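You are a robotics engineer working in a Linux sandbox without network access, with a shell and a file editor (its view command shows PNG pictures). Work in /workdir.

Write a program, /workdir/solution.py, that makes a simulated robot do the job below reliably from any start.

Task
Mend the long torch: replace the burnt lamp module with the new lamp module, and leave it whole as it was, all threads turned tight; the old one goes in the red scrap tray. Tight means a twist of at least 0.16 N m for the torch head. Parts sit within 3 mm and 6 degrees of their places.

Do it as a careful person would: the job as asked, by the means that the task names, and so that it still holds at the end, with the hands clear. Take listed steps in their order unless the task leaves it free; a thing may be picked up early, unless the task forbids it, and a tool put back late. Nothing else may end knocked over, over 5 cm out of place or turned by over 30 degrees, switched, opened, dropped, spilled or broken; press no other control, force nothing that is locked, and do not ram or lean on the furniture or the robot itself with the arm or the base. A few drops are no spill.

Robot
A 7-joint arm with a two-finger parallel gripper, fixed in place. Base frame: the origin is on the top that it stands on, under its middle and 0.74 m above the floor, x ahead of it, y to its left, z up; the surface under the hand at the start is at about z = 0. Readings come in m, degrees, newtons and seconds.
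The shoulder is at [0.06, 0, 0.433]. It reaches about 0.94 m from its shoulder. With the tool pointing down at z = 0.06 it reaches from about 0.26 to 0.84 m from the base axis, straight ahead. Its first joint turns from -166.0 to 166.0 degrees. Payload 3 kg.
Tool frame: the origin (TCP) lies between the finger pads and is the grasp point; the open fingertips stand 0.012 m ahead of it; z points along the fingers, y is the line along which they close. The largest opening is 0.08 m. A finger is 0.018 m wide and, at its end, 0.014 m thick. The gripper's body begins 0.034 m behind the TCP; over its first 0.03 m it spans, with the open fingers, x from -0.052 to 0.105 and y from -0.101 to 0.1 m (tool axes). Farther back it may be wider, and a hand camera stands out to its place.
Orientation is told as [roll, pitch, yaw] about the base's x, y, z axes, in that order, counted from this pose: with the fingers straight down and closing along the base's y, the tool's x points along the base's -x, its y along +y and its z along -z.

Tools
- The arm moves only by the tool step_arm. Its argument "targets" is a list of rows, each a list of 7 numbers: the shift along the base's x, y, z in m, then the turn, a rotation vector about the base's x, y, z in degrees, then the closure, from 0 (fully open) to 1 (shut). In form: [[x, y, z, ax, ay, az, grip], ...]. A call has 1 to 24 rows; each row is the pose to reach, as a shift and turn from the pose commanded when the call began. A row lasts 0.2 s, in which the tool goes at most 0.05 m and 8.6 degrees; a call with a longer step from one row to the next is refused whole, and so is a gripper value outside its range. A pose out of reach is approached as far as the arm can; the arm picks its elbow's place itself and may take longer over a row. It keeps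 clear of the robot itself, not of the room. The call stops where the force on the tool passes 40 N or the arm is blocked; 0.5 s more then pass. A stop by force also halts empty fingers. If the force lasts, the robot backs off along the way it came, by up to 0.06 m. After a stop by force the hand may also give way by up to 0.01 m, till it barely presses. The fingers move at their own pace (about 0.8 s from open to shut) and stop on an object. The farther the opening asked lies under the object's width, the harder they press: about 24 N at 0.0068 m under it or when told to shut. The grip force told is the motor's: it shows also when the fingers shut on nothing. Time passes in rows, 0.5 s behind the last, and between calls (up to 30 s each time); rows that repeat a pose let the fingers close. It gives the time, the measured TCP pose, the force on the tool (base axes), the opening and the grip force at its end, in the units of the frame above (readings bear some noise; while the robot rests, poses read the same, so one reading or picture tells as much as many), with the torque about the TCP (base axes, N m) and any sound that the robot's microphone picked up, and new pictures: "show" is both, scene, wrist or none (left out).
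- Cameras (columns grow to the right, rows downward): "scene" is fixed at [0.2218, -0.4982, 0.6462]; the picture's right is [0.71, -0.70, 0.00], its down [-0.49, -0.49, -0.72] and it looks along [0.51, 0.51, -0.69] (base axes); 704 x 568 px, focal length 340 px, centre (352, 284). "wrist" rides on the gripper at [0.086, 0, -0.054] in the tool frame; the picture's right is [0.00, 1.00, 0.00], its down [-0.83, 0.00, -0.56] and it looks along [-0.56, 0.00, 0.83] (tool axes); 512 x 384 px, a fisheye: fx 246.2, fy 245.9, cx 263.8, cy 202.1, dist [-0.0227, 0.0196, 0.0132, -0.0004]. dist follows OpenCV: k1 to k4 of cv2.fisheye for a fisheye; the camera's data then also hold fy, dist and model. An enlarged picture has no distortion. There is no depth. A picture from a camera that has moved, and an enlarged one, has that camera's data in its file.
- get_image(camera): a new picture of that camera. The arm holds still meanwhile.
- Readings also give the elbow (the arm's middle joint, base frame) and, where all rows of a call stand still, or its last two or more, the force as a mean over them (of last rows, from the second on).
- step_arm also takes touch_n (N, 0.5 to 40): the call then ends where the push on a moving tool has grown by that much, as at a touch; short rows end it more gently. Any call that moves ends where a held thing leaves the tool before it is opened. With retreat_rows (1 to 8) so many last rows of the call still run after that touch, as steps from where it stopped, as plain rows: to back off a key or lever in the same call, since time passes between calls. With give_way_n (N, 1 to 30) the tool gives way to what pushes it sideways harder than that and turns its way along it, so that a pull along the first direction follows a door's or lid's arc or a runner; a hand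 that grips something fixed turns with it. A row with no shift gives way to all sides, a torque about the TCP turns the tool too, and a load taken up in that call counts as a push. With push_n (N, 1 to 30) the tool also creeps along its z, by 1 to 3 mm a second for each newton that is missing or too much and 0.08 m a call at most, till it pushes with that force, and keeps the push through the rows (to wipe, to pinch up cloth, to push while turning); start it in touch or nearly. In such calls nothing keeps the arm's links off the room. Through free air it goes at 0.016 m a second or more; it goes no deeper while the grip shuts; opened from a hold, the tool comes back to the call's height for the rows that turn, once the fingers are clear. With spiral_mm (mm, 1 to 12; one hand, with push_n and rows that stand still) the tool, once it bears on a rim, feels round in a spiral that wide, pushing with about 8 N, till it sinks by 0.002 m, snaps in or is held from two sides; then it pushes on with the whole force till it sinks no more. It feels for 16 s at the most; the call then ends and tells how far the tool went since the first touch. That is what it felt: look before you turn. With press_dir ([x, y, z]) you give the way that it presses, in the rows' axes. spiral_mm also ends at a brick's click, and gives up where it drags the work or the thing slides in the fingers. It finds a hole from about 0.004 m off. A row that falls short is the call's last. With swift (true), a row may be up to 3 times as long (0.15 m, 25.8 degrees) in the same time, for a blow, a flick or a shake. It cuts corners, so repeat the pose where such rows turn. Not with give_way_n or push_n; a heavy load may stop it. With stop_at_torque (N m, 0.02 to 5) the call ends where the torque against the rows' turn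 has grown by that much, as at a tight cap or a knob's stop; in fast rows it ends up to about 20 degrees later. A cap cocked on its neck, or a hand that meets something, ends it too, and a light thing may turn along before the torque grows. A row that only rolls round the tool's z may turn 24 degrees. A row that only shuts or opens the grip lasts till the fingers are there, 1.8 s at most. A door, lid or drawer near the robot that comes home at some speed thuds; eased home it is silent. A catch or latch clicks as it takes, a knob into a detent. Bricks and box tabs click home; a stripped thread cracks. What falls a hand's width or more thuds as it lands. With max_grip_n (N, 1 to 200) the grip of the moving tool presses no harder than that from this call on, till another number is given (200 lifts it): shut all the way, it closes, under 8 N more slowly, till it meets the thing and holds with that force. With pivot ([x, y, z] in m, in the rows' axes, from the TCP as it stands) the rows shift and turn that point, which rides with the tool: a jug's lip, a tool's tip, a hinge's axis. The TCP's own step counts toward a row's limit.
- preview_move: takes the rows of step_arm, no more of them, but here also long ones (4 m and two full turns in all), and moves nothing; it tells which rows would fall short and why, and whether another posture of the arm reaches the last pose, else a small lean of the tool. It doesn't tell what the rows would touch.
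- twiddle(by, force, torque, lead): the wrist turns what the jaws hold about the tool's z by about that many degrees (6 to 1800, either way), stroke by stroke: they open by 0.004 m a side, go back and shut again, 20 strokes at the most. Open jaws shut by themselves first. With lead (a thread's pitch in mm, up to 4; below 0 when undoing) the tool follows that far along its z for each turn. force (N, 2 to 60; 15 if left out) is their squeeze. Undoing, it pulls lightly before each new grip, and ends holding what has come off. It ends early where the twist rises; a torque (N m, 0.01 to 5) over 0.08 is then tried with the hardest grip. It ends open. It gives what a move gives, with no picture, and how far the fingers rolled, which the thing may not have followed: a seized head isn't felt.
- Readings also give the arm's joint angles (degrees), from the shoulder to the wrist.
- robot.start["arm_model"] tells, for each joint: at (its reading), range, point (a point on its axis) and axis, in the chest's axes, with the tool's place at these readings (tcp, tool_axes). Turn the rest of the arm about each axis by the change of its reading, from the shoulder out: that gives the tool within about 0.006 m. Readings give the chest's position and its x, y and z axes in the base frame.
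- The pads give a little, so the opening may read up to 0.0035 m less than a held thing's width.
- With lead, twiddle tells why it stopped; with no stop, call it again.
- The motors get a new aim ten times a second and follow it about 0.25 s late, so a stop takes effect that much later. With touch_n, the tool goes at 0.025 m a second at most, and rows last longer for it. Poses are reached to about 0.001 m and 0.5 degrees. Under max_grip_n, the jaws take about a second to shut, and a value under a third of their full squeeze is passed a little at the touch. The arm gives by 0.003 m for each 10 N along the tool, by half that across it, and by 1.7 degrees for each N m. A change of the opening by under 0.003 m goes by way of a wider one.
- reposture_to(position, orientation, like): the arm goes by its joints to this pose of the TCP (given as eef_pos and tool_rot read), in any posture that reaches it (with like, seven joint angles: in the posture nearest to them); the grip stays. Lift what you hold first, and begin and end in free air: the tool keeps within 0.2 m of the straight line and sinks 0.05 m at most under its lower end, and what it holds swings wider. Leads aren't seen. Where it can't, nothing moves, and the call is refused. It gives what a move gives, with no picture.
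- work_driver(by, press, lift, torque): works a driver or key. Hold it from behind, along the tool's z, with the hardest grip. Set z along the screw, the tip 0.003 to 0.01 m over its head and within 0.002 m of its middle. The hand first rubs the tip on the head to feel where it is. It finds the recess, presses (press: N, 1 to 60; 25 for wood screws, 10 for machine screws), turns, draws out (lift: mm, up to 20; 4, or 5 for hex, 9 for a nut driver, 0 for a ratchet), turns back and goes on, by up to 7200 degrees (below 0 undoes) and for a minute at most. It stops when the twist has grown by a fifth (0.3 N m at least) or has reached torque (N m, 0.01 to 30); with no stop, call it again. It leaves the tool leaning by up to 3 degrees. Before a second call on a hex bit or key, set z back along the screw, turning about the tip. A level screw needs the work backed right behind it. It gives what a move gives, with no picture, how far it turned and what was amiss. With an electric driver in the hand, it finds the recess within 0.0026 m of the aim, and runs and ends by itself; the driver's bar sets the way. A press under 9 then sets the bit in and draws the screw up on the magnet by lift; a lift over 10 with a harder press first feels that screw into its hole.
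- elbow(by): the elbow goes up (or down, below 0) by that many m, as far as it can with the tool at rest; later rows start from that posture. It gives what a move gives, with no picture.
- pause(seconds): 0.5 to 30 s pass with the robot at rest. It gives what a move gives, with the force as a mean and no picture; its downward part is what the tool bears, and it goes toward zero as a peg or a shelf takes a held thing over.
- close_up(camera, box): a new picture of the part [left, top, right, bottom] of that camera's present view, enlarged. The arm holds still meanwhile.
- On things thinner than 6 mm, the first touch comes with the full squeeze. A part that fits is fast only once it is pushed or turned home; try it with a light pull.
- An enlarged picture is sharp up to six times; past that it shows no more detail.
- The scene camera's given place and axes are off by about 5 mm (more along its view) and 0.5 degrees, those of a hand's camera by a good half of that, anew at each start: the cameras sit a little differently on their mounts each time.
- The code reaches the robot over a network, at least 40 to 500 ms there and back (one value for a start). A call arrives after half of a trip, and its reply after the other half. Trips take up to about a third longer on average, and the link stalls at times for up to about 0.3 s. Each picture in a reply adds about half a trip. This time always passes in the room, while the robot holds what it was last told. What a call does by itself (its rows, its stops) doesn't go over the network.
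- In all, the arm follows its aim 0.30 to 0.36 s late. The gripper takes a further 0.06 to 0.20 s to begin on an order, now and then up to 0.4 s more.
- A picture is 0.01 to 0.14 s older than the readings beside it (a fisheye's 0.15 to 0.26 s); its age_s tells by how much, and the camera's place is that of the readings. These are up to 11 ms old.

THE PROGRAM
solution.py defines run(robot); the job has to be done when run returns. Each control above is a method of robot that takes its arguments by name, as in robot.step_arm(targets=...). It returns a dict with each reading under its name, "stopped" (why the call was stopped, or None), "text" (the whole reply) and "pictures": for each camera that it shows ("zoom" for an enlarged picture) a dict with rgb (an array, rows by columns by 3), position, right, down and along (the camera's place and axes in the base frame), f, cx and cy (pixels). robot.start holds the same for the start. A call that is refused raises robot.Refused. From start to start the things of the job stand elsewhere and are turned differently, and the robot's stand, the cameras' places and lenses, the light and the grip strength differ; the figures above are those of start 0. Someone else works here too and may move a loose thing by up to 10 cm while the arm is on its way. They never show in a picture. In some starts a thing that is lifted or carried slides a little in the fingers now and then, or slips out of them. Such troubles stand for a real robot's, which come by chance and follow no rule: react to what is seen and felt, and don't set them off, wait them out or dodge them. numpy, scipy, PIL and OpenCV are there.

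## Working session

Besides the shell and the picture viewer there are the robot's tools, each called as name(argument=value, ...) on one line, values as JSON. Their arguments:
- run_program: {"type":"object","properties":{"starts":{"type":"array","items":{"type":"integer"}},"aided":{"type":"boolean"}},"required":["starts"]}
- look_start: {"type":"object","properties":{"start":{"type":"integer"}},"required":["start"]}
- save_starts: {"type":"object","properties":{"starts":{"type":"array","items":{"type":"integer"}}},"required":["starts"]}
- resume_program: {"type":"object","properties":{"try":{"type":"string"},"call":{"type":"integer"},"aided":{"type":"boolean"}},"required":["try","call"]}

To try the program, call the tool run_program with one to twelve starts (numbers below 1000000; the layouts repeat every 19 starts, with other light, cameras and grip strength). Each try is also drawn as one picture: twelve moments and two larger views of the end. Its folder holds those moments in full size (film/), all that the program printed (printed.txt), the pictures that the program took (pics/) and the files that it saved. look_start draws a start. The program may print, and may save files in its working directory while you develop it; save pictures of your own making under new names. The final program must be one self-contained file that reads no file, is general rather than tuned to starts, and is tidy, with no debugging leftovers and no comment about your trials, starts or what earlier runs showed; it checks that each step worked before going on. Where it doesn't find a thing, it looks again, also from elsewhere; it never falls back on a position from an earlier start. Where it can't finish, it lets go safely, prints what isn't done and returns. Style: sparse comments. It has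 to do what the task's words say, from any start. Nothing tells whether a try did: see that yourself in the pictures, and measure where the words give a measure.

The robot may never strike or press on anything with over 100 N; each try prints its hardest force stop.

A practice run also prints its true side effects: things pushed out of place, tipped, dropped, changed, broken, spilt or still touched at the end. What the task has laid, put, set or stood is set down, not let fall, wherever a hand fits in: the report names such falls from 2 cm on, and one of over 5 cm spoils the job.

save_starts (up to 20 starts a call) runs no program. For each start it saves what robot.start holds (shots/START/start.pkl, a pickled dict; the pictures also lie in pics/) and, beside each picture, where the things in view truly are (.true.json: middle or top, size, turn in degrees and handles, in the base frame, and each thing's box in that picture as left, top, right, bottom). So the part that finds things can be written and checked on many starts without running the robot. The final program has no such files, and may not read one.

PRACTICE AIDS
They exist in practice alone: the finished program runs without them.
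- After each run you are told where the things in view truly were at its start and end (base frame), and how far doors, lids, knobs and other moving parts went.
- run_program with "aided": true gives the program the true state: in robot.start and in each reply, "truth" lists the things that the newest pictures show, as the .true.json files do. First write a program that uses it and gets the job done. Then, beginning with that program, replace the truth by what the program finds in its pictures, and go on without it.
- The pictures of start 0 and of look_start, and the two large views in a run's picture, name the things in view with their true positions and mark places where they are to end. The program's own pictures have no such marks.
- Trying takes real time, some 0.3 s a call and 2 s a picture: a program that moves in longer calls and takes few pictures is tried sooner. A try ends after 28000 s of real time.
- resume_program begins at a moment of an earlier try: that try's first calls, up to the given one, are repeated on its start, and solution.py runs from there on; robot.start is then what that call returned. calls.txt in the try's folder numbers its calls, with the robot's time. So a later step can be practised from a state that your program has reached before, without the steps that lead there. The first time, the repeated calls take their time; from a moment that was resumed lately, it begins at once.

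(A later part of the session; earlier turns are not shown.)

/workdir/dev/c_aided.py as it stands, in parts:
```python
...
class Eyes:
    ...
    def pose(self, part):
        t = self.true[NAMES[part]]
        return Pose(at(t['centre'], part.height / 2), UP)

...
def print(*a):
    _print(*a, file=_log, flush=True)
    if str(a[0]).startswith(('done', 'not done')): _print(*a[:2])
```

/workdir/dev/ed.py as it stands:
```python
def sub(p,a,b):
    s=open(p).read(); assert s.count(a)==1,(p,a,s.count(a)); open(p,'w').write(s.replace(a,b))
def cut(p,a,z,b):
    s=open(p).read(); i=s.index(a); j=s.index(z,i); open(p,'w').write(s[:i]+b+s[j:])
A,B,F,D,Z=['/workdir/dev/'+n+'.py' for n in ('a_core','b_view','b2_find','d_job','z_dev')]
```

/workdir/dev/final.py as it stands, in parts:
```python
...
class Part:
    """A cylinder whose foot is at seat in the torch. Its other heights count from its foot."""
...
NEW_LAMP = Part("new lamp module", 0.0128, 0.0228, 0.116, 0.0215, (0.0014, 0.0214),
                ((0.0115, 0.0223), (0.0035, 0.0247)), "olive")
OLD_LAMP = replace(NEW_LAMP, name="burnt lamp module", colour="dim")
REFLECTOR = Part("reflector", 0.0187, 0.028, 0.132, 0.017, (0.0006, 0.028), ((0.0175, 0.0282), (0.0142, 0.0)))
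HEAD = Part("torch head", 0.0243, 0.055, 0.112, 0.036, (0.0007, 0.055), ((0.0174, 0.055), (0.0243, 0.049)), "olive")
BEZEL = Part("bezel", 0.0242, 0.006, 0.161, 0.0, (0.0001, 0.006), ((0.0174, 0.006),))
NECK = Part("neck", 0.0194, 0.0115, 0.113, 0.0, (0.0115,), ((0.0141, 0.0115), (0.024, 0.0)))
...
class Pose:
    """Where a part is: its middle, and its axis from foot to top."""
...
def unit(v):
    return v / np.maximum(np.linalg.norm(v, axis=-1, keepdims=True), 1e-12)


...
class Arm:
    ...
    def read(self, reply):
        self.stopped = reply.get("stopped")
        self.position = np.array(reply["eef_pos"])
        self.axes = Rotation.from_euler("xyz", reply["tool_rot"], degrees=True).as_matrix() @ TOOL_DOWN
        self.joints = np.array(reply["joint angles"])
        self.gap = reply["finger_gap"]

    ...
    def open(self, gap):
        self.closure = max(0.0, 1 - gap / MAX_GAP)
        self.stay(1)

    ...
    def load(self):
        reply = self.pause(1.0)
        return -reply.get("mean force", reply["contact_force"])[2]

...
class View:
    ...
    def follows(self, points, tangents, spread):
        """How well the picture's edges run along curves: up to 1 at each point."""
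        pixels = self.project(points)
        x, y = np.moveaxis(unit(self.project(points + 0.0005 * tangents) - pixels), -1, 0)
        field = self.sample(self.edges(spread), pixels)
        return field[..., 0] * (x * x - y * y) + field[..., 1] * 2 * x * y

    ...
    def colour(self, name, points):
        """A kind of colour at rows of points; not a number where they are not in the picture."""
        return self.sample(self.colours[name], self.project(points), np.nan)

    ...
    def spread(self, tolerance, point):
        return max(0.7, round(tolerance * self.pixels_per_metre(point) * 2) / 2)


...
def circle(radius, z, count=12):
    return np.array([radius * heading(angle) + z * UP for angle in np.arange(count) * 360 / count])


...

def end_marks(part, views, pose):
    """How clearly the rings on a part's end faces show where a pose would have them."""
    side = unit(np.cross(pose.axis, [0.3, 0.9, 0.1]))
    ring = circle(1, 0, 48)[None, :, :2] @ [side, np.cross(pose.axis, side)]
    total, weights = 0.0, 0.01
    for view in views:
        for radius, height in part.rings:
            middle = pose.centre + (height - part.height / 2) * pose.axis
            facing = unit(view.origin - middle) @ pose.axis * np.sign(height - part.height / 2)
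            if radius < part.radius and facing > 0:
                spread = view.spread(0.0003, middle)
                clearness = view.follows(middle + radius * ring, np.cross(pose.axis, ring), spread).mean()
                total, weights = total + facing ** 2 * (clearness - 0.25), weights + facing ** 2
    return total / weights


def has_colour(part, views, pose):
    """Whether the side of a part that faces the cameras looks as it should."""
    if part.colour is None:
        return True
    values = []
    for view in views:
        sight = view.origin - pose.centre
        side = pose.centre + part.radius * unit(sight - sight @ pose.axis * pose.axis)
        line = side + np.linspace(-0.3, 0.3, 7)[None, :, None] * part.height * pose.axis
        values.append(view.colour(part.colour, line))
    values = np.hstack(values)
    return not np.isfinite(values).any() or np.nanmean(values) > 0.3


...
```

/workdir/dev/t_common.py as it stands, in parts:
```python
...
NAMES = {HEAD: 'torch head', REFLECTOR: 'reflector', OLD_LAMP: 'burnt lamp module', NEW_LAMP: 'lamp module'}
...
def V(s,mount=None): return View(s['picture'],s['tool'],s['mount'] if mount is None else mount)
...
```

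```bash
cd /workdir; tail -n +421 dev/d_job.py; cat dev/z_dev.py
```

```text
        part, axis = self.held, tool_axes(yaw, lean) @ self.grip.axis
        if abs(axis[2]) > 0.8:
            return True
        pose = Pose(at(xy, part.radius), unit(axis * [1, 1, 0]))
        return bool(self.plan(lambda _, lean: self.grasp_point(part, pose, lean), self.righting_postures(pose),
                              2 * part.radius + 0.024, least=0.015))

    def park(self):
        """Stands the held part on bare table; tells whether it is upright there."""
        part, taken = self.held, []
        self.expect(self.arm.stay(2))
        self.grip = self.eyes.in_hand(part, self.grip)
        for lean in np.clip(self.upright_lean(), *LEAN_LIMITS) * np.array([1, 0.85, 0.5]):
            for xy in self.free_spots():
                if len(taken) > 4 or any(np.linalg.norm(xy - other) < 0.07 for other in taken):
                    continue
                postures = (posture for posture in self.postures(xy, [lean])[::2] if self.leads_on(xy, *posture))
                way = self.plan(self.resting(xy, 0), postures, self.arm.gap + 0.024, least=0.016)
                if way:
                    self.travel(way, 0.07)
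                    tray_there = share([self.eyes.wide()], "red", circle(0.04, 0.01), at(xy, 0)[None])[0] > 0.2
                    if not tray_there and self.set_down(way, xy, 0):
                        return self.places[part].tilt == 0
                    taken.append(xy)
        raise Failure(f"there is no free place for the {part.name}")

    def in_tray(self, pose):
        along, across, z = local(pose.centre, *self.tray)
        return abs(along) < TRAY_SIZE[0] / 2 - 0.008 and abs(across) < TRAY_SIZE[1] / 2 - 0.008 and z < 0.025

    def scrap(self):
        """Sets the held part into the tray; tells whether it is there."""
        part = self.held
        for _ in range(5):
            xy = self.tray[0]
            leans = sorted(LEANS, key=lambda lean: abs(wrap(4 * (lean - self.upright_lean()))))
            way = self.plan(self.resting(xy, TRAY_FLOOR), self.postures(xy, leans), self.arm.gap + 0.014)
            if way is None:
                raise Failure("the hand does not fit into the scrap tray")
            self.travel(way, 0.09)
            self.find_tray([self.eyes.wide()], xy)
            if np.linalg.norm(self.tray[0] - xy) < 0.01:
                if np.linalg.norm(self.arm.aim - way.point) > 0.1:
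                    self.travel(way, 0.09)
                if self.set_down(way, xy, TRAY_FLOOR):
                    return self.in_tray(self.places[part])
        raise Failure(f"the {part.name} could not be set into the scrap tray")

    def over_seat(self, xy):
        yaw, lean = self.radial(self.torch) + 45, self.upright_lean()
        return Approach(self.resting(xy, self.held.seat)(yaw, lean), yaw, lean)

    def put_on_torch(self, below):
        """Sets the held part onto the one below it in the torch; tells whether it sits there."""
        arm, part = self.arm, self.held
        if abs(self.grip.axis[1]) > 0.5 or not -32 < self.upright_lean() < 40:
            self.park()
            return False
        depth = self.rim() - part.seat
        allowed = 0.007 if part is HEAD else 0.002
        for _ in range(3):
            self.travel(self.over_seat(self.torch), depth + 0.05)
            base = self.eyes.locate(below, self.seated(below), 0.005)
            if base is None and below is not NECK:
                self.park()
                self.search(below, self.torch)
                if not self.sits(below):
                    self.carry(below, self.put_on_torch, BELOW[below])
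                return False
            if base and below is NECK:
                self.torch = base.centre[:2]
            self.grip = self.eyes.in_hand(part, self.grip)
            way = self.over_seat(base.centre if part is REFLECTOR else self.torch)
            self.expect(arm.exactly(way.point + (depth + 0.003) * UP, way.axes))
            before = self.grip
            self.grip = self.eyes.in_hand(part, before)
            if np.linalg.norm(self.grip.centre - before.centre) > 0.001:
                continue
            self.touch(at(arm.aim, way.point[2] - 0.004))
            if arm.position[2] - way.point[2] > allowed:
                arm.stay(3, push_n=8, spiral_mm=4, press_dir=[0, 0, -1])
                self.expect()
            if arm.position[2] - way.point[2] < allowed:
                self.expect(arm.line(at(way.point, arm.position[2] + 0.0005), step=0.002))
                if part is HEAD:
                    return self.screw_on()
                self.let_go(0.018)
                self.expect(arm.line(arm.aim + 0.06 * UP, step=0.012, settle=2))
                seen = self.eyes.locate(part, self.seated(part), 0.005)
                if seen is None:
                    self.search(part, self.torch)
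                else:
                    self.places[part] = seen
                return self.sits(part)
            self.expect(arm.line(arm.aim + 0.03 * UP, step=0.01))
        self.park()
        return False

    def sits(self, part):
        pose = self.places[part]
        return pose.tilt == 0 and np.linalg.norm(pose.centre - self.seated(part).centre) < 0.0028

    def carry(self, part, deliver, *details):
        """Takes a part and delivers it, fetching it again if it slips or does not end as it should."""
        for _ in range(10):
            try:
                if part is OLD_LAMP and self.in_tray(self.places[part]) and not self.graspable(part):
                    return
                self.take(part)
                if deliver(*details):
                    return
            except Dropped:
                self.held = None
                near = self.arm.position
                self.arm.line(self.arm.aim + 0.05 * self.way_out)
                self.arm.open(MAX_GAP)
                self.search(part, near)
        raise Failure(f"the {part.name} could not be brought to its place")

    def graspable(self, part):
        try:
            return bool(self.grasp(part, self.places[part]))
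        except Failure:
            return False

    # ------------------------------------------------------------ the thread

    def over_head(self, turn):
        return Approach(at(self.torch, HEAD.seat + HEAD.grasp), self.radial(self.torch) + turn)

    def regrip_head(self, turn, height):
        arm, way = self.arm, self.over_head(turn)
        self.held = None
        arm.open(0.07)
        yaw = wrap(bearing(arm.aim_axes[:, 1]) - 90, self.radial(self.torch) + 45)
        if arm.aim_axes[2, 2] > -0.998:
            self.expect(arm.line(way.point + height * UP, tool_axes(yaw), settle=0))
        if abs(way.yaw - yaw) > 6:
            self.expect(arm.roll(way.yaw - yaw, pace=23))
        self.expect(arm.line(way.point + height * UP, way.axes, settle=0))
        if not self.close_on(HEAD, Pose(self.seated(HEAD).centre + height * UP, UP)):
            raise Failure("the torch head is not between the fingers")

    def unscrew(self):
        """Ends with the head lifted off; a head that is free weighs much less than the torch."""
        arm, way = self.arm, self.over_head(60)
        turned = (self.places[HEAD].centre[2] - self.seated(HEAD).centre[2]) / THREAD_PITCH * 360
        self.travel(way, 0.05)
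        arm.open(MAX_GAP)
        self.expect(arm.line(way.point, step=0.015, settle=0))
        while turned < 2.5 * THREAD_TURN:
            stroke = 232 if turned < THREAD_TURN else 150
            self.regrip_head(-95, min(turned, THREAD_TURN) / 360 * THREAD_PITCH)
            self.expect(arm.roll(stroke, pace=13))
            turned += stroke
            if turned < THREAD_TURN:
                continue
            home = arm.aim
            arm.line(home + 0.009 * UP, step=0.003)
            if arm.load() < 2.5 and arm.gap > HEAD.radius:
                self.expect(arm.line(home + 0.06 * UP, step=0.01, settle=0))
                return
            if arm.gap < HEAD.radius:
                raise Dropped
            self.touch(home, force=6)
        raise Failure("the torch head does not come off")

    def tighten(self):
        """Inches the head on; tells whether it has become tight."""
        for _ in range(16):
            twist = self.arm.twist()
            if twist > TIGHT_TORQUE:
                return True
            self.arm.roll(-2 if twist > 0.15 else -3 if twist > 0.08 else -5)
        return False

    def screw_on(self):
        """Turns the head home; tells whether it is tight and at its height."""
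        arm, turned = self.arm, 0.0
        self.to_do = self.to_do[-1:]
        self.regrip_head(155, THREAD_TURN / 360 * THREAD_PITCH)
        while turned < 2 * THREAD_TURN:
            before, far = arm.axes, turned + 232 < THREAD_TURN - 100
            if turned < 300:
                arm.line(arm.aim - 0.001 * UP, settle=0)
            loose = arm.roll(-232 if far else -190, pace=13 if far else 6, stop_at_torque=0.12)
            turned += wrap(bearing(before[:, 1]) - bearing(arm.axes[:, 1]), 150)
            if not loose and self.tighten():
                self.let_go(0.03)
                self.expect(arm.line(arm.aim + 0.068 * UP, step=0.015, settle=2))
                view, there = self.sight_bezel()
                excess = 0.0 if there is None else (view.origin + view.axes @ there)[2] - BEZEL.seat - BEZEL.height / 2
                self.places[HEAD] = Pose(self.seated(HEAD).centre + max(0.0, excess) * UP, UP)
                return excess < 0.0018
            self.regrip_head(155, max(0, THREAD_TURN - turned) / 360 * THREAD_PITCH)
        raise Failure("the torch head does not get tight")

    # ------------------------------------------------------------ all of it

    def mend(self):
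        self.survey()
        self.carry(HEAD, self.park)
        self.carry(REFLECTOR, self.park)
        self.to_do.pop(0)
        self.carry(OLD_LAMP, self.scrap)
        self.to_do.pop(0)
        for part, below in BELOW.items():
            self.carry(part, self.put_on_torch, below)

    def withdraw(self):
        """Sets down whatever is held and takes the hand clear."""
        arm = self.arm
        if self.held and not (self.held is HEAD and np.linalg.norm(arm.position - self.over_head(0).point) < 0.008):
            try:
                self.park()
            except (Failure, Dropped):
                arm.line(at(arm.aim, 0.015), step=0.005, settle=0, touch_n=3)
        if arm.closure == 1:
            arm.open(arm.gap + 0.016)
        arm.line(arm.aim + 0.06 * self.way_out)
        arm.line(at(arm.aim, max(arm.aim[2], LOOKOUT)))


BELOW = {NEW_LAMP: NECK, REFLECTOR: NEW_LAMP, HEAD: REFLECTOR}


def run(robot):
    job = Job(robot)
    try:
        job.mend()
        print("The torch is mended.")
    except (Failure, robot.Refused) as failure:
        print(f"Stopped, because {failure}. Not done: {'; '.join(job.to_do)}.")
    job.withdraw()


# ---- development wrapper
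import os, pickle, time, traceback
NAMES = {HEAD: 'torch head', REFLECTOR: 'reflector', OLD_LAMP: 'burnt lamp module', NEW_LAMP: 'lamp module', NECK: 'long torch body', BEZEL: 'torch head'}
_log = open('log.txt', 'w'); _state = dict(true={}, time=0, shots=[], job=None, fresh=[])
def log(*a): print(f"{_state['time']:.0f}s", *a, file=_log, flush=True)
def _mm(v): return (np.asarray(v) * 1000).round(1).tolist()
def _true(part):
    t = _state['true'].get(NAMES[part])
    return 'true ?' if not t else f"true {t['centre']} tilt {t.get('tilt')} yaw {t.get('yaw')}" + ('' if NAMES[part] in _state['fresh'] else ' STALE')
def _pose(p): return None if p is None else f"{_mm(p.centre)} tilt {p.tilt:.0f} dir {bearing(p.axis):.0f}"

class Spy:
    def __init__(self, robot): self._r = robot; self.start = robot.start; self.Refused = robot.Refused; self.learn(robot.start)
    def learn(self, r):
        _state['time'] = r.get('time', _state['time'])
        if r.get('truth') is not None and r.get('pictures'):
            _state['fresh'] = [t['name'] for t in r['truth']]
            for t in r['truth']: _state['true'][t['name']] = t
    def __getattr__(self, name):
        def call(**k):
            try: r = getattr(self._r, name)(**k)
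            except self.Refused as e: log('REFUSED', name, e); raise
            self.learn(r)
            if r.get('stopped') and 'push on' not in r['stopped']: log('   stop:', r['stopped'][:90], r.get('contact_force'))
            if r.get('sound') or 'thud' in r.get('text', '') or 'crack' in r.get('text', ''): log('   sound:', r.get('sound'), r['text'][-120:].replace('\n', ' '))
            return r
        return call

def _wrap(owner, name, after=None, before=None):
    get = owner.get if isinstance(owner, dict) else lambda n: getattr(owner, n)
    f = get(name)
    def g(*a, **k):
        if before: before(*a, **k)
        r = f(*a, **k)
        if after: after(r, *a, **k)
        return r
    owner.__setitem__(name, g) if isinstance(owner, dict) else setattr(owner, name, g)

def _keep(v, eyes, *a):
    tag = [f.name for f in traceback.extract_stack() if f.name not in ('g', '_keep', 'zoom', 'wide', '<lambda>', '<genexpr>', 'look_round')][-1]
    p = dict(v.picture); p['rgb'] = cv2.imencode('.png', p['rgb'], [cv2.IMWRITE_PNG_COMPRESSION, 1])[1]
    _state['shots'].append(dict(tag=tag, picture=p, tool=v.tool, mount=eyes.mount, true=dict(_state['true']), fresh=_state['fresh'], time=_state['time'], args=[np.asarray(x) for x in a]))
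def _n(): return f"#{len(_state['shots']) - 1}"
G = globals()
_wrap(Eyes, 'wide', _keep); _wrap(Eyes, 'zoom', _keep)
_wrap(G, 'fit_nearby', lambda r, part, *a: log('  nearby', _n(), part.name, _pose(r[0]), f'q {r[1]:.2f}', _true(part)))
_wrap(G, 'fit_free', lambda r, part, views, *a: log('    free', _n(), len(views), _pose(r[0]), f'q {r[1]:.2f}'))
_wrap(G, 'end_marks', lambda r, part, views, pose: log(f'    marks {r:.2f}', _pose(pose)))
_wrap(Job, 'inspect', lambda r, j, part, *a: log('  inspected', r, _pose(j.places.get(part)), _true(part)))
_wrap(G, 'fit_bezel', lambda r, *a: log('  bezel', _n(), _pose(r[0]), f'q {r[1]:.2f}'))
_wrap(G, 'fit_held', lambda r, part, view, pose: log('  held', _n(), part.name, 'moved', _mm((r[0].centre - pose.centre) @ view.tool[1]), _pose(r[0]), f'q {r[1]:.2f}', _true(part)))
_wrap(G, 'has_colour', lambda r, part, *a: r or log('  WRONG COLOUR', part.name))
_wrap(G, 'find_tray', lambda r, *a: log('  tray', _n(), _mm(r[0][0]), f'{r[0][1]:.0f} q {r[1]:.2f}', _state['true'].get('scrap tray', {}).get('top')))
_wrap(G, 'find_leaflet', lambda r, *a: log('  leaflet', _mm(r[0][0]), f'{r[0][1]:.0f} q {r[1]:.2f}'))
_wrap(G, 'find_wall', lambda r, v, torch, a: log('  wall', r and f'{wall_face(*r)(at(torch, 0)):.3f} {r[1]:.0f}'))
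_wrap(G, 'guesses', lambda r, part, *a: log('  guesses', _n(), [_mm(p) for p in r[:3]], _true(part)))
_wrap(Job, 'search', lambda r, j, part, near: log('FOUND', part.name, _pose(j.places[part]), _true(part)), lambda j, part, near: log('SEARCH', part.name, _mm(near)))
_wrap(Job, 'grasp', lambda r, j, part, pose: log('grasp', part.name, f'turn {wrap(r[0].yaw - j.radial(pose.centre), 45):.0f} lean {r[0].lean} slanted {r[0].slanted} gap {r[1]:.3f}'))
_wrap(Job, 'close_on', lambda r, j, part, pose: (r and part is HEAD) or log('close', part.name, r, j.arm.gap))
_wrap(Job, 'set_down', lambda r, j, way, xy, floor: log('set down', r, _mm(xy), f'lean {way.lean:.0f}'))
_wrap(Job, 'touch', lambda r, j, p, *a, **k: r and log('  touched', _mm(j.arm.position - p)))
_wrap(Job, 'put_on_torch', lambda r, j, below: log('put on', below.name, r))
_wrap(Job, 'calibrate', lambda r, j, *a: log('torch', _mm(j.torch), _true(HEAD)))
_wrap(Arm, 'twist', lambda r, a: log(f'  twist {r:.2f}'))
_wrap(Arm, 'load', lambda r, a: log(f'  load {r:.1f}'))
_wrap(TableMap, 'bare', lambda r, t, xy, radius: r or log('  NOT BARE', _mm(xy)))

FORCE = {}
_travel = Job.travel
def _travel_dropping(job, way, distance=0.0):
    todo = _state['force']
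    if job.held and todo and todo[0][0] is job.held and (todo[0][1] == 'out') == (np.linalg.norm(job.arm.aim[:2] - job.torch) < 0.03):
        _, _, share, lean = todo.pop(0)
        _travel(job, way, distance); arm = job.arm; home = job.torch if np.linalg.norm(way.point[:2] - job.torch) > 0.04 else _state['from']
        arm.line(at(arm.aim, 0.2)); xy = arm.aim[:2] + share * (home - arm.aim[:2])
        arm.line(at(xy, 0.2), tool_axes(way.yaw, lean)); log('FORCED DROP', job.held.name, _mm(xy))
        arm.open(0.08); arm.line(arm.aim, tool_axes(way.yaw)); job.way_out = UP; arm.shut(40)
        raise Dropped
    _state['from'] = way.point[:2]
    _travel(job, way, distance)
Job.travel = _travel_dropping

_run = run
def run(robot):
    number = int(os.getcwd().split('start')[-1].split('_')[0]); _state['force'] = list(FORCE.get(number, []))
    try: _run(Spy(robot))
    except Exception: log(traceback.format_exc()); print(traceback.format_exc()[-600:])
    finally: pickle.dump(_state['shots'], open('shots.pkl', 'wb')); log('cpu', round(time.process_time()))
```

```bash
cd /workdir; cat dev/t_common.py; echo ------; cat dev/t_or2.py; echo ------; cat dev/t_or.py; echo -----; cat dev/t_set.py; echo -----; cat dev/t_mo.py; echo ----; cat dev/t_mc.py; ls runs | tail -40; nproc
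```

```text
import sys,glob,pickle,time,dataclasses
for f in ['a_core','b_view','b2_find','d_job']: exec(open(f'/workdir/dev/{f}.py').read())
sys.path.insert(0,'/workdir/dev'); from sh2 import sheet, load
NAMES = {HEAD: 'torch head', REFLECTOR: 'reflector', OLD_LAMP: 'burnt lamp module', NEW_LAMP: 'lamp module'}
def draw(view,part,pose,gain=1.0,im=None,col=(0,255,255)):
    if im is None: im=np.clip(255*(view.rgb/255)**0.7*gain,0,255).astype(np.uint8).copy()
    p,t,w=contour(part,pose.centre[None],pose.axis[None],view.origin,40)
    for u,ww in zip(view.project(p)[0],w[0]):
        if ww>0: cv2.circle(im,(int(u[0]*16),int(u[1]*16)),16,col,-1,cv2.LINE_AA,4)
    return im
def V(s,mount=None): return View(s['picture'],s['tool'],s['mount'] if mount is None else mount)
START=pickle.load(open('/workdir/shots/0/start.pkl','rb'))
def scene(S):
    W=[V(S[i],S[-1]['mount']) for i,s in enumerate(S) if s['tag']=='survey'][:3]
    j=Job.__new__(Job); j.torch=np.array(S[3]['true']['torch head']['centre'][:2]); j.holder_angle=find_holder(W,j.torch); j.leaflet=find_leaflet(W,j.torch)[0]; j.tray=find_tray(W,j.torch,0.45)[0]
    j.places={}; j.kinematics=Kinematics(START); j.held=None; j.wall=find_wall(W,j.torch,j.leaflet[1])
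    return j,W
def P(p): return None if p is None else f"{(p.centre*1000).round(1).tolist()} t{p.tilt:.0f} d{bearing(p.axis):.0f}"
------
exec(open('/workdir/dev/t_common.py').read())
L=pickle.load(open('/workdir/dev/locates.pkl','rb')); by={p.name:p for p in NAMES}
ims=[];ls=[]; rs=np.arange(0.016,0.0246,0.0005); print(' '*22,(rs*1000).round(1))
for d in L:
    part=by[d['name']]
    if part is not HEAD or d['q']<0.39 or np.linalg.norm(d['c']-d['tc'])>0.005 or d['tt']<45: continue
    s=d['shot']; s['picture']['rgb']=cv2.imdecode(s['picture']['rgb'],1); v=V(s); p=Pose(d['c'],d['ax']); face=unit(v.origin-p.centre)@p.axis
    if abs(face)<0.3: continue
    end=np.sign(face); side = unit(np.cross(p.axis, [0.3, 0.9, 0.1])); ring = circle(1, 0, 48)[None, :, :2] @ [side, np.cross(p.axis, side)]
    mid=p.centre+end*part.height/2*p.axis
    print(f"{d['run'][1:3]}/{d['run'][9:]}#{d['i']} {face:.2f}".ljust(20),' '.join(f'{v.follows(mid+r*ring,np.cross(p.axis,ring),v.spread(0.0003,mid)).mean():5.2f}' for r in rs))
------
exec(open('/workdir/dev/t_common.py').read())
L=pickle.load(open('/workdir/dev/locates.pkl','rb')); by={p.name:p for p in NAMES}
def colour_marks(part,views,pose,r):
    side = unit(np.cross(pose.axis, [0.3, 0.9, 0.1])); ring = circle(1, 0, 48)[None, :, :2] @ [side, np.cross(pose.axis, side)]
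    tot,w=0,0.01
    for v in views:
        for end in (-1,1):
            mid=pose.centre+end*part.height/2*pose.axis; f=unit(v.origin-mid)@pose.axis*end
            if f>0: tot+=f*f*end*(0.5-np.nanmean(v.colour('olive',mid+r*ring))); w+=f*f
    return tot/w
rows={}
for d in L:
    part=by[d['name']]
    if part is OLD_LAMP or d['q']<0.39 or np.linalg.norm(d['c']-d['tc'])>0.005: continue
    s=d['shot']; s['picture']['rgb']=cv2.imdecode(s['picture']['rgb'],1); v=V(s); p=Pose(d['c'],d['ax']); wrong=abs(p.tilt-d['tt'])>90
    if wrong: p=Pose(p.centre,-p.axis)
    fl=Pose(p.centre,-p.axis); face=unit(v.origin-p.centre)@p.axis
    e=end_marks(part,[v],p)-end_marks(part,[v],fl)
    r={NEW_LAMP:0.008,HEAD:0.0228}.get(part); c=colour_marks(part,[v],p,r)*2 if r else 0
    rows.setdefault((part.name,int(round(p.tilt/45)*45)),[]).append((round(e,2),round(c,2),round(face,2),d['run'][1:3]+'/'+d['run'][9:]+'#'+str(d['i'])))
    s['picture']['rgb']=None
for k,v in sorted(rows.items()):
    v=[(float(a),float(b),float(c),d) for a,b,c,d in v]
    print(k,len(v),'lowest rings',sorted(v)[:4]); print('      lowest colour',sorted(v,key=lambda x:x[1])[:4])
-----
# gathers locate views with their fitted pose and the truth into one small file
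exec(open('/workdir/dev/t_common.py').read())
import re
out=[]
for run in sorted(r.split('/')[-1] for r in glob.glob('/workdir/runs/01[239]_*')):
    try: S=pickle.load(open(f'/workdir/runs/{run}/shots.pkl','rb'))
    except Exception: continue
    for l in open(f'/workdir/runs/{run}/log.txt'):
        m=re.search(r'nearby #(\d+) (.*?) \[(.*?)\] tilt (\d+) dir (-?\d+) q (\S+) true \[(.*?)\] tilt (\d+)',l)
        if not m or m[2] in ('bezel','neck'): continue
        c=np.array(eval(m[3]))/1000; t=float(m[4]); ax=math.sin(math.radians(t))*heading(float(m[5]))+math.cos(math.radians(t))*UP
        if t in (0,180): ax=np.round(ax)
        s=dict(S[int(m[1])]); s.pop('true')
        out.append(dict(run=run,i=int(m[1]),name=m[2],c=c,ax=ax,q=float(m[6]),tc=np.array(eval(m[7])),tt=float(m[8]),shot=s))
pickle.dump(out,open('/workdir/dev/locates.pkl','wb')); print(len(out))
-----
exec(open('/workdir/dev/t_common.py').read())
import re
for run in sys.argv[1:]:
    S=load(run); j,W=scene(S); part=NEW_LAMP; seen=0
    byname={p.name:p for p in NAMES}; last=None; todo=[]
    for l in open(f'/workdir/runs/{run}/log.txt'):
        m=re.search(r'SEARCH (.*?) \[',l)
        if m: part=byname[m[1]]
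        m=re.search(r'free #(\d+)',l)
        if m and int(m[1])!=last and S[int(m[1])]['tag']=='inspect': last=int(m[1]); todo.append((last,part))
    done=[]
    for i,part in todo:
        s=S[i]; pt=s['args'][0]
        if any(p is part and np.linalg.norm(pt-x)<0.004 for p,x in done): continue
        done.append((part,pt))
        j.places={p:Pose(np.array(s['true'][n]['centre']),UP) for p,n in NAMES.items() if p is not part and n in s['true']}
        idx=[k for k in range(i-4,i+1) if S[k]['tag']=='inspect' and len(S[k]['args'])>1 and np.allclose(S[k]['args'][0],pt)]
        Z=[V(S[k]) for k in idx]; Z=[z for z in Z if z.sees(pt,j.obstacles())]
        if len(Z)<2: continue
        floors=np.arange(part.seat,j.rim()+0.005,0.005) if pt[2]>0.1 else (0,0.006); t0=time.time()
        fits=[fit_free(part,Z,resting_states(part,pt,floors,t,0.012)) for t in (0,20,45,70,90)]
        raw=max(q for p,q in fits)
        fits=[(p,q) for p,q in fits if j.could_rest(part,p) and has_colour(part,Z,p)]
        p,q=max(fits,key=lambda f:f[1],default=(None,0)); t=s['true'][NAMES[part]]
        there=np.linalg.norm(np.array(t['centre'])-pt)<0.03
        mk=[round(end_marks(part,Z,x),2) for x in (p,Pose(p.centre,-p.axis))] if p else None
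        print(run[-2:],i,part.name[:9],'THERE' if there else 'no   ',len(Z),f'raw {raw:.2f} q {q:.2f}',*((P(p),np.array(mk),t['centre'],t.get('tilt'),t.get('yaw')) if there or q>0.33 else ()),f'{time.time()-t0:.0f}s',flush=True)
----
exec(open('/workdir/dev/t_common.py').read())
import collections
rng=np.random.default_rng(int(sys.argv[1])); R=collections.defaultdict(list)
for run in sys.argv[2:]:
    S=load(run); j,W=scene(S)
    for n in range(36):
        part=(NEW_LAMP,REFLECTOR,HEAD)[n%3]; j.places={}
        while True:
            d=rng.uniform(0.04,0.22); xy=j.torch+d*heading(rng.uniform(0,360))[:2]
            kind=rng.choice(['lie','lie','up','inv']); axis={'lie':heading(rng.uniform(0,360)),'up':UP,'inv':-UP}[kind]
            pose=Pose(at(xy,extent(part,axis[2])),axis)
            if clearance(np.vstack([rims(part,pose),pose.centre]),j.obstacles())>0: break
        t0=time.time()
        try: way,gap=j.grasp(part,pose); res='full' if kind=='up' or way.lean in(-25,45,-18,38,42) else 'part'
        except Failure: res='none'; print(run[-2:],part.name,kind,f'd {d:.3f}',P(pose),'leaflet',round(float(j.obstacles()[1](pose.centre)),3),'stand',round(float(ROBOT_STAND(pose.centre)),3),'tray',round(float(j.obstacles()[-1](pose.centre)),3),f'{time.time()-t0:.0f}s')
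        R[kind,'near' if d<0.1 else 'far'].append(res)
for k in sorted(R): print(k,collections.Counter(R[k]))
013_start73
014_start101
014_start102
014_start103
014_start104
014_start105
014_start106
014_start107
014_start108
014_start109
014_start110
014_start111
014_start112
015_start108
016_start109
017_start112
018_start113
018_start114
018_start115
018_start116
018_start117
018_start118
018_start119
018_start2000
018_start2001
018_start2002
018_start2003
018_start2004
019_start115
019_start120
019_start121
019_start122
019_start123
019_start124
019_start125
019_start126
019_start127
019_start129
019_start132
019_start2001
2
```

```bash
cd /workdir; mkdir -p dev/v014; cp dev/a_core.py dev/b_view.py dev/b2_find.py dev/d_job.py dev/z_dev.py dev/v014/; grep -h " close " runs/01[2349]_*/log.txt | awk '{k=$3" "$4; print k, $(NF-1), $NF}' | sort | awk '{k=$1" "$2" "$3; a[k]=a[k]" "$NF} END{for(k in a) print k, a[k]}' | cut -c1-900; cat dev/layouts.py | head -30; grep -n "stop\|126" runs/019_start126/log.txt | head
```

```text
new lamp True  0.0244 0.0245 0.0245 0.0245 0.0245 0.0246 0.0246 0.0246 0.0247 0.0247 0.0248 0.0248 0.0248 0.0248 0.0248 0.0248 0.0248 0.0248 0.0249 0.0249 0.0249 0.0249 0.0249 0.025 0.025 0.025 0.025 0.025 0.025 0.025 0.025 0.025 0.025 0.0251 0.0251 0.0251 0.0251 0.0252 0.0252 0.0257
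reflector True True  0.0363 0.0363 0.0364 0.0364 0.0365 0.0365 0.0365 0.0366 0.0366 0.0366 0.0366 0.0366 0.0367 0.0367 0.0367 0.0367 0.0368 0.0368 0.0368 0.0368 0.0369 0.037 0.037 0.0371 0.0371 0.0371 0.0372 0.0372 0.0372 0.0372 0.0373 0.0373 0.0374 0.0374 0.0374 0.0374 0.0374 0.0374 0.0374 0.0374 0.0374 0.0374 0.0374 0.0374 0.0375 0.0375 0.0375 0.0375 0.0375 0.0375 0.0376 0.0376 0.0376 0.0376 0.0376 0.0376 0.0377 0.0377 0.0377 0.0377 0.0378 0.0378 0.0378 0.0378 0.0379 0.038 0.038
burnt lamp True  0.0245 0.0246 0.0246 0.0246 0.0247 0.0247 0.0247 0.0247 0.0247 0.0248 0.0248 0.0248 0.0248 0.0248 0.0248 0.0248 0.0249 0.0249 0.0249 0.0249 0.0249 0.0249 0.025 0.025 0.025 0.025 0.025 0.025 0.0251 0.0251 0.0252 0.0252 0.0252 0.0253 0.0253 0.0254 0.0254 0.0273
import json,numpy as np,math
def truth(s):
    th={}
    for c in ['scene','wrist']:
        for t in json.load(open(f'/workdir/shots/{s%19}/pics/000_{c}.true.json'))['things']: th[t['name']]=t
    return th
LF={6:([.433,.475],0),11:([.597,-.08],-46.3),12:([.39,-.295],-92.3),8:([.371,-.237],-92.4),1:([.459,.422],-5),0:([.183,.407],4),3:([.495,.424],-1.4),17:([.33,.35],0)}
def leaflet(s):
    th=truth(s)
    if 'leaflet' in th:
        L=th['leaflet'];a=math.radians(L['yaw']+90);return np.array(L['centre'][:2])-0.0965*np.array([math.cos(a),math.sin(a)]),L['yaw']
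    return np.array(LF[s%19][0]),LF[s%19][1]
23:126s   held #14 torch head moved [-0.3, 0.0, 0.4] [268.3, -284.4, 202.9] tilt 0 dir 20 q 0.68 true [0.269, -0.284, 0.204] tilt 0 yaw -9.0
25:141s    stop: stopped in row 6: the force on the tool changed by as much as was asked; the commanded pos [-0.7, -1.0, -0.3]
44:220s    stop: stopped in row 2: the arm was blocked (arm near the robot's body); the commanded pose is n [0.0, -0.3, 0.6]
```

```bash
cd /workdir; python3 - <<'E'
import json,glob,numpy as np,pickle
for s in range(19):
    f=glob.glob(f'shots/{s}/pics/*scene*.true.json')
    st=pickle.load(open(f'shots/{s}/start.pkl','rb'))
    sh=np.array(st['chest position'])+np.array(st['arm_model']['point'][0])@np.array(st['chest axes'])
    T=json.load(open(f[0])); T=T if isinstance(T,list) else T.get('things',T)
    d={t['name']:np.array(t.get('centre',t.get('top'))) for t in T}
    print(s,sh.round(3),{k:round(float(np.linalg.norm(v[:2]-sh[:2])),3) for k,v in d.items() if k in('torch head','lamp module','scrap tray')})
E
```

```text
0 [0.06  0.    0.433] {'lamp module': 0.492, 'torch head': 0.39, 'scrap tray': 0.576}
1 [ 0.06  -0.     0.433] {'lamp module': 0.666, 'torch head': 0.422, 'scrap tray': 0.56}
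2 [ 0.06  -0.     0.433] {'lamp module': 0.473, 'torch head': 0.314, 'scrap tray': 0.53}
3 [ 0.06  -0.     0.433] {'lamp module': 0.693, 'torch head': 0.455, 'scrap tray': 0.4}
4 [0.06  0.    0.433] {'lamp module': 0.504, 'torch head': 0.299, 'scrap tray': 0.365}
5 [0.06  0.    0.433] {'lamp module': 0.338, 'torch head': 0.427, 'scrap tray': 0.53}
6 [ 0.06  -0.     0.433] {'lamp module': 0.459, 'torch head': 0.492, 'scrap tray': 0.74}
7 [0.06  0.    0.433] {'lamp module': 0.575, 'torch head': 0.44, 'scrap tray': 0.488}
8 [0.06  0.    0.433] {'lamp module': 0.284, 'torch head': 0.326, 'scrap tray': 0.45}
9 [ 0.06  -0.     0.433] {'lamp module': 0.497, 'torch head': 0.392, 'scrap tray': 0.491}
10 [0.06  0.    0.433] {'lamp module': 0.446, 'torch head': 0.364, 'scrap tray': 0.503}
11 [0.06  0.    0.433] {'lamp module': 0.432, 'torch head': 0.385, 'scrap tray': 0.519}
12 [ 0.06  -0.     0.433] {'lamp module': 0.446, 'torch head': 0.353, 'scrap tray': 0.549}
13 [ 0.06  -0.     0.433] {'lamp module': 0.508, 'torch head': 0.421, 'scrap tray': 0.394}
14 [0.06  0.    0.433] {'lamp module': 0.415, 'torch head': 0.421, 'scrap tray': 0.554}
15 [0.06  0.    0.433] {'lamp module': 0.69, 'torch head': 0.634, 'scrap tray': 0.784}
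16 [ 0.06  -0.     0.433] {'lamp module': 0.653, 'torch head': 0.37, 'scrap tray': 0.529}
17 [ 0.06  -0.     0.433] {'lamp module': 0.502, 'torch head': 0.392, 'scrap tray': 0.631}
18 [0.06  0.    0.433] {'lamp module': 0.501, 'torch head': 0.351, 'scrap tray': 0.495}
```

```bash
cd /workdir; sed -n 1,12p runs/014_start101/calls.txt | cut -c1-250; grep -c . runs/014_start101/calls.txt; grep -h -i "gap\|opening" runs/014_start10[1-3]/calls.txt | head -5 | cut -c1-300; grep -n "close\|grasp" runs/019_start125/log.txt | head -30
```

```text
1 2.8 s reposture_to
2 4.1 s step_arm
3 4.1 s get_image
4 4.9 s close_up
5 7.6 s reposture_to
6 8.8 s step_arm
7 8.9 s get_image
8 9.0 s close_up
9 12.6 s reposture_to
10 13.9 s step_arm
11 13.9 s get_image
12 14.0 s close_up
500
49:205s grasp torch head turn 217 lean -25 slanted False gap 0.073
57:261s grasp reflector turn 30 lean 0.0 slanted False gap 0.061
59:278s close reflector True 0.0374
66:297s grasp burnt lamp module turn 30 lean 0.0 slanted False gap 0.042
68:313s close burnt lamp module True 0.0249
75:331s grasp new lamp module turn 80 lean 10 slanted False gap 0.042
77:355s close new lamp module True 0.0248
85:374s grasp reflector turn 45 lean 0 slanted False gap 0.061
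87:389s close reflector True 0.0376
102:440s grasp reflector turn 30 lean 0 slanted False gap 0.061
104:460s close reflector True 0.0368
112:481s grasp torch head turn 30 lean 0 slanted False gap 0.073
```

```bash
cd /workdir; python3 - <<'E'
exec(open('/workdir/dev/ed.py').read())
# --- A: orientation
sub(A,'''HEAD = Part("torch head", 0.0243, 0.055, 0.112, 0.036, (0.0007, 0.055), ((0.0174, 0.055), (0.0243, 0.049)), "olive")''',
'''HEAD = Part("torch head", 0.0243, 0.055, 0.112, 0.036, (0.0007, 0.055),
            ((0.0174, 0.055), (0.0243, 0.049), (0.0225, 0.0)), "olive")''')
cut(F,'def end_marks(','def has_colour(','''def end_marks(part, views, pose):
    """How clearly a part's end faces look as they would in a pose: by their rings, and the new module's gold foot."""
    side = unit(np.cross(pose.axis, [0.3, 0.9, 0.1]))
    ring = circle(1, 0, 48)[None, :, :2] @ [side, np.cross(pose.axis, side)]
    total, weights = 0.0, 0.01
    for view in views:
        end = np.sign((view.origin - pose.centre) @ pose.axis)
        middle = pose.centre + end * part.height / 2 * pose.axis
        weight = max(0.0, end * unit(view.origin - middle) @ pose.axis) ** 2
        marks = [view.follows(pose.centre + (height - part.height / 2) * pose.axis + radius * ring,
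                              np.cross(pose.axis, ring), view.spread(0.0003, middle)).mean() - 0.25
                 for radius, height in part.rings if radius < part.radius and end * (height - part.height / 2) > 0]
        if part is NEW_LAMP:
            marks.append(np.nan_to_num(end * (0.5 - view.colour("olive", middle + 0.008 * ring).mean())))
        total, weights = total + weight * sum(marks), weights + weight * max(1, len(marks))
    return total / weights


''')
E
cat > dev/t_or3.py <<'E'
exec(open('/workdir/dev/t_common.py').read())
L=pickle.load(open('/workdir/dev/locates.pkl','rb')); by={p.name:p for p in NAMES}
def colval(part,views,pose):
    values=[]
    for view in views:
        sight = view.origin - pose.centre
        side = pose.centre + part.radius * unit(sight - sight @ pose.axis * pose.axis)
        line = side + np.linspace(-0.3, 0.3, 7)[None, :, None] * part.height * pose.axis
        values.append(view.colour(part.colour, line))
    return float(np.nanmean(np.hstack(values)))
rows={}; cols={}
for d in L:
    part=by[d['name']]
    if d['q']<0.39: continue
    ok=np.linalg.norm(d['c']-d['tc'])<0.005
    s=d['shot']; s['picture']['rgb']=cv2.imdecode(s['picture']['rgb'],1); v=V(s); p=Pose(d['c'],d['ax']); wrong=abs(p.tilt-d['tt'])>90
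    tag=d['run'][1:3]+'/'+d['run'][9:]+'#'+str(d['i'])
    if part.colour:
        mid=float(np.nanmean(v.colour(part.colour,p.centre+circle(0.004,0)[None])))
        cols.setdefault((part.name,bool(ok),bool(p.centre[2]>0.1)),[]).append((round(colval(part,[v],p),2),round(mid,2),tag))
    if ok and part is not OLD_LAMP:
        if wrong: p=Pose(p.centre,-p.axis)
        fl=Pose(p.centre,-p.axis); face=unit(v.origin-p.centre)@p.axis
        e=end_marks(part,[v],p)-end_marks(part,[v],fl)
        rows.setdefault((part.name,int(round(p.tilt/45)*45)),[]).append((round(float(e),2),round(float(face),2),tag))
    s['picture']['rgb']=None
for k,v in sorted(rows.items()): print(k,len(v),'lowest',sorted(v)[:5])
for k,v in sorted(cols.items()): print(k,len(v),'lowest side',sorted(v)[:5],'\n      lowest mid',sorted(v,key=lambda x:x[1])[:5])
E
python3 dev/t_or3.py
```

```text
('new lamp module', 0) 64 lowest [(0.37, 0.97, '13/66#50'), (0.39, 0.96, '19/129#39'), (0.39, 0.99, '13/61#51'), (0.9, 0.53, '19/2001#27'), (0.91, 0.54, '19/120#40')]
('new lamp module', 90) 3 lowest [(0.47, 0.82, '13/61#47'), (0.5, 0.17, '13/61#38'), (0.76, 0.7, '13/66#46')]
('new lamp module', 180) 3 lowest [(0.65, -0.78, '19/124#60'), (0.67, -0.86, '19/124#62'), (0.67, -0.77, '19/124#56')]
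('reflector', 0) 110 lowest [(0.21, 0.99, '13/60#31'), (0.26, 0.99, '19/121#90'), (0.36, 0.88, '13/48#38'), (0.4, 0.88, '19/120#68'), (0.41, 0.89, '19/124#67')]
('reflector', 90) 2 lowest [(0.53, 0.8, '13/60#27'), (0.72, 0.83, '19/121#86')]
('reflector', 180) 1 lowest [(0.33, -0.49, '19/121#26')]
('torch head', 0) 49 lowest [(0.76, 0.81, '13/66#61'), (0.76, 0.82, '13/66#21'), (0.79, 1.0, '19/129#26'), (0.8, 0.81, '13/66#25'), (0.81, 0.71, '13/64#44')]
('torch head', 90) 13 lowest [(0.0, -0.08, '19/123#65'), (0.0, -0.07, '13/64#40'), (0.2, -0.5, '19/132#73'), (0.22, -0.55, '19/123#56'), (0.24, -0.64, '13/65#22')]
('burnt lamp module', False, True) 1 lowest side [(0.0, 0.0, '19/127#53')] 
      lowest mid [(0.0, 0.0, '19/127#53')]
('burnt lamp module', True, False) 30 lowest side [(1.0, 0.47, '19/122#32'), (1.0, 0.51, '19/122#33'), (1.0, 0.6, '19/122#34'), (1.0, 0.63, '19/122#30'), (1.0, 0.63, '19/122#31')] 
      lowest mid [(1.0, 0.47, '19/122#32'), (1.0, 0.51, '19/122#33'), (1.0, 0.6, '19/122#34'), (1.0, 0.63, '19/122#30'), (1.0, 0.63, '19/122#31')]
('burnt lamp module', True, True) 25 lowest side [(0.98, 0.96, '19/120#36'), (1.0, 1.0, '13/42#39'), (1.0, 1.0, '13/42#43'), (1.0, 1.0, '13/48#23'), (1.0, 1.0, '13/50#23')] 
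      lowest mid [(0.98, 0.96, '19/120#36'), (1.0, 1.0, '13/42#39'), (1.0, 1.0, '13/42#43'), (1.0, 1.0, '13/48#23'), (1.0, 1.0, '13/50#23')]
('new lamp module', True, False) 31 lowest side [(0.91, 0.96, '13/61#38'), (1.0, 0.0, '13/60#36'), (1.0, 0.0, '19/115#27'), (1.0, 0.0, '19/125#39'), (1.0, 0.01, '19/2001#41')] 
      lowest mid [(1.0, 0.0, '13/60#36'), (1.0, 0.0, '19/115#27'), (1.0, 0.0, '19/125#39'), (1.0, 0.01, '19/2001#41'), (1.0, 0.02, '13/42#47')]
('new lamp module', True, True) 39 lowest side [(0.79, 0.0, '13/48#33'), (0.86, 0.0, '13/51#33'), (0.86, 0.0, '13/71#31'), (0.86, 0.0, '13/71#33'), (0.86, 0.0, '13/73#33')] 
      lowest mid [(1.0, 0.0, '13/42#53'), (0.79, 0.0, '13/48#33'), (0.86, 0.0, '13/51#33'), (1.0, 0.0, '13/60#40'), (0.95, 0.0, '13/61#58')]
('torch head', True, False) 62 lowest side [(0.0, 0.0, '19/129#26'), (0.5, nan, '13/64#40'), (0.52, nan, '19/120#26'), (0.55, nan, '19/123#65'), (1.0, 0.0, '13/48#37')] 
      lowest mid [(1.0, 0.0, '13/48#37'), (1.0, 0.0, '13/51#17'), (1.0, 0.0, '13/60#17'), (1.0, 0.0, '13/60#46'), (1.0, 0.0, '13/63#17')]/workdir/dev/t_or3.py:19: RuntimeWarning: Mean of empty slice
  mid=float(np.nanmean(v.colour(part.colour,p.centre+circle(0.004,0)[None])))
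/workdir/dev/t_or3.py:10: RuntimeWarning: Mean of empty slice
  return float(np.nanmean(np.hstack(values)))
```

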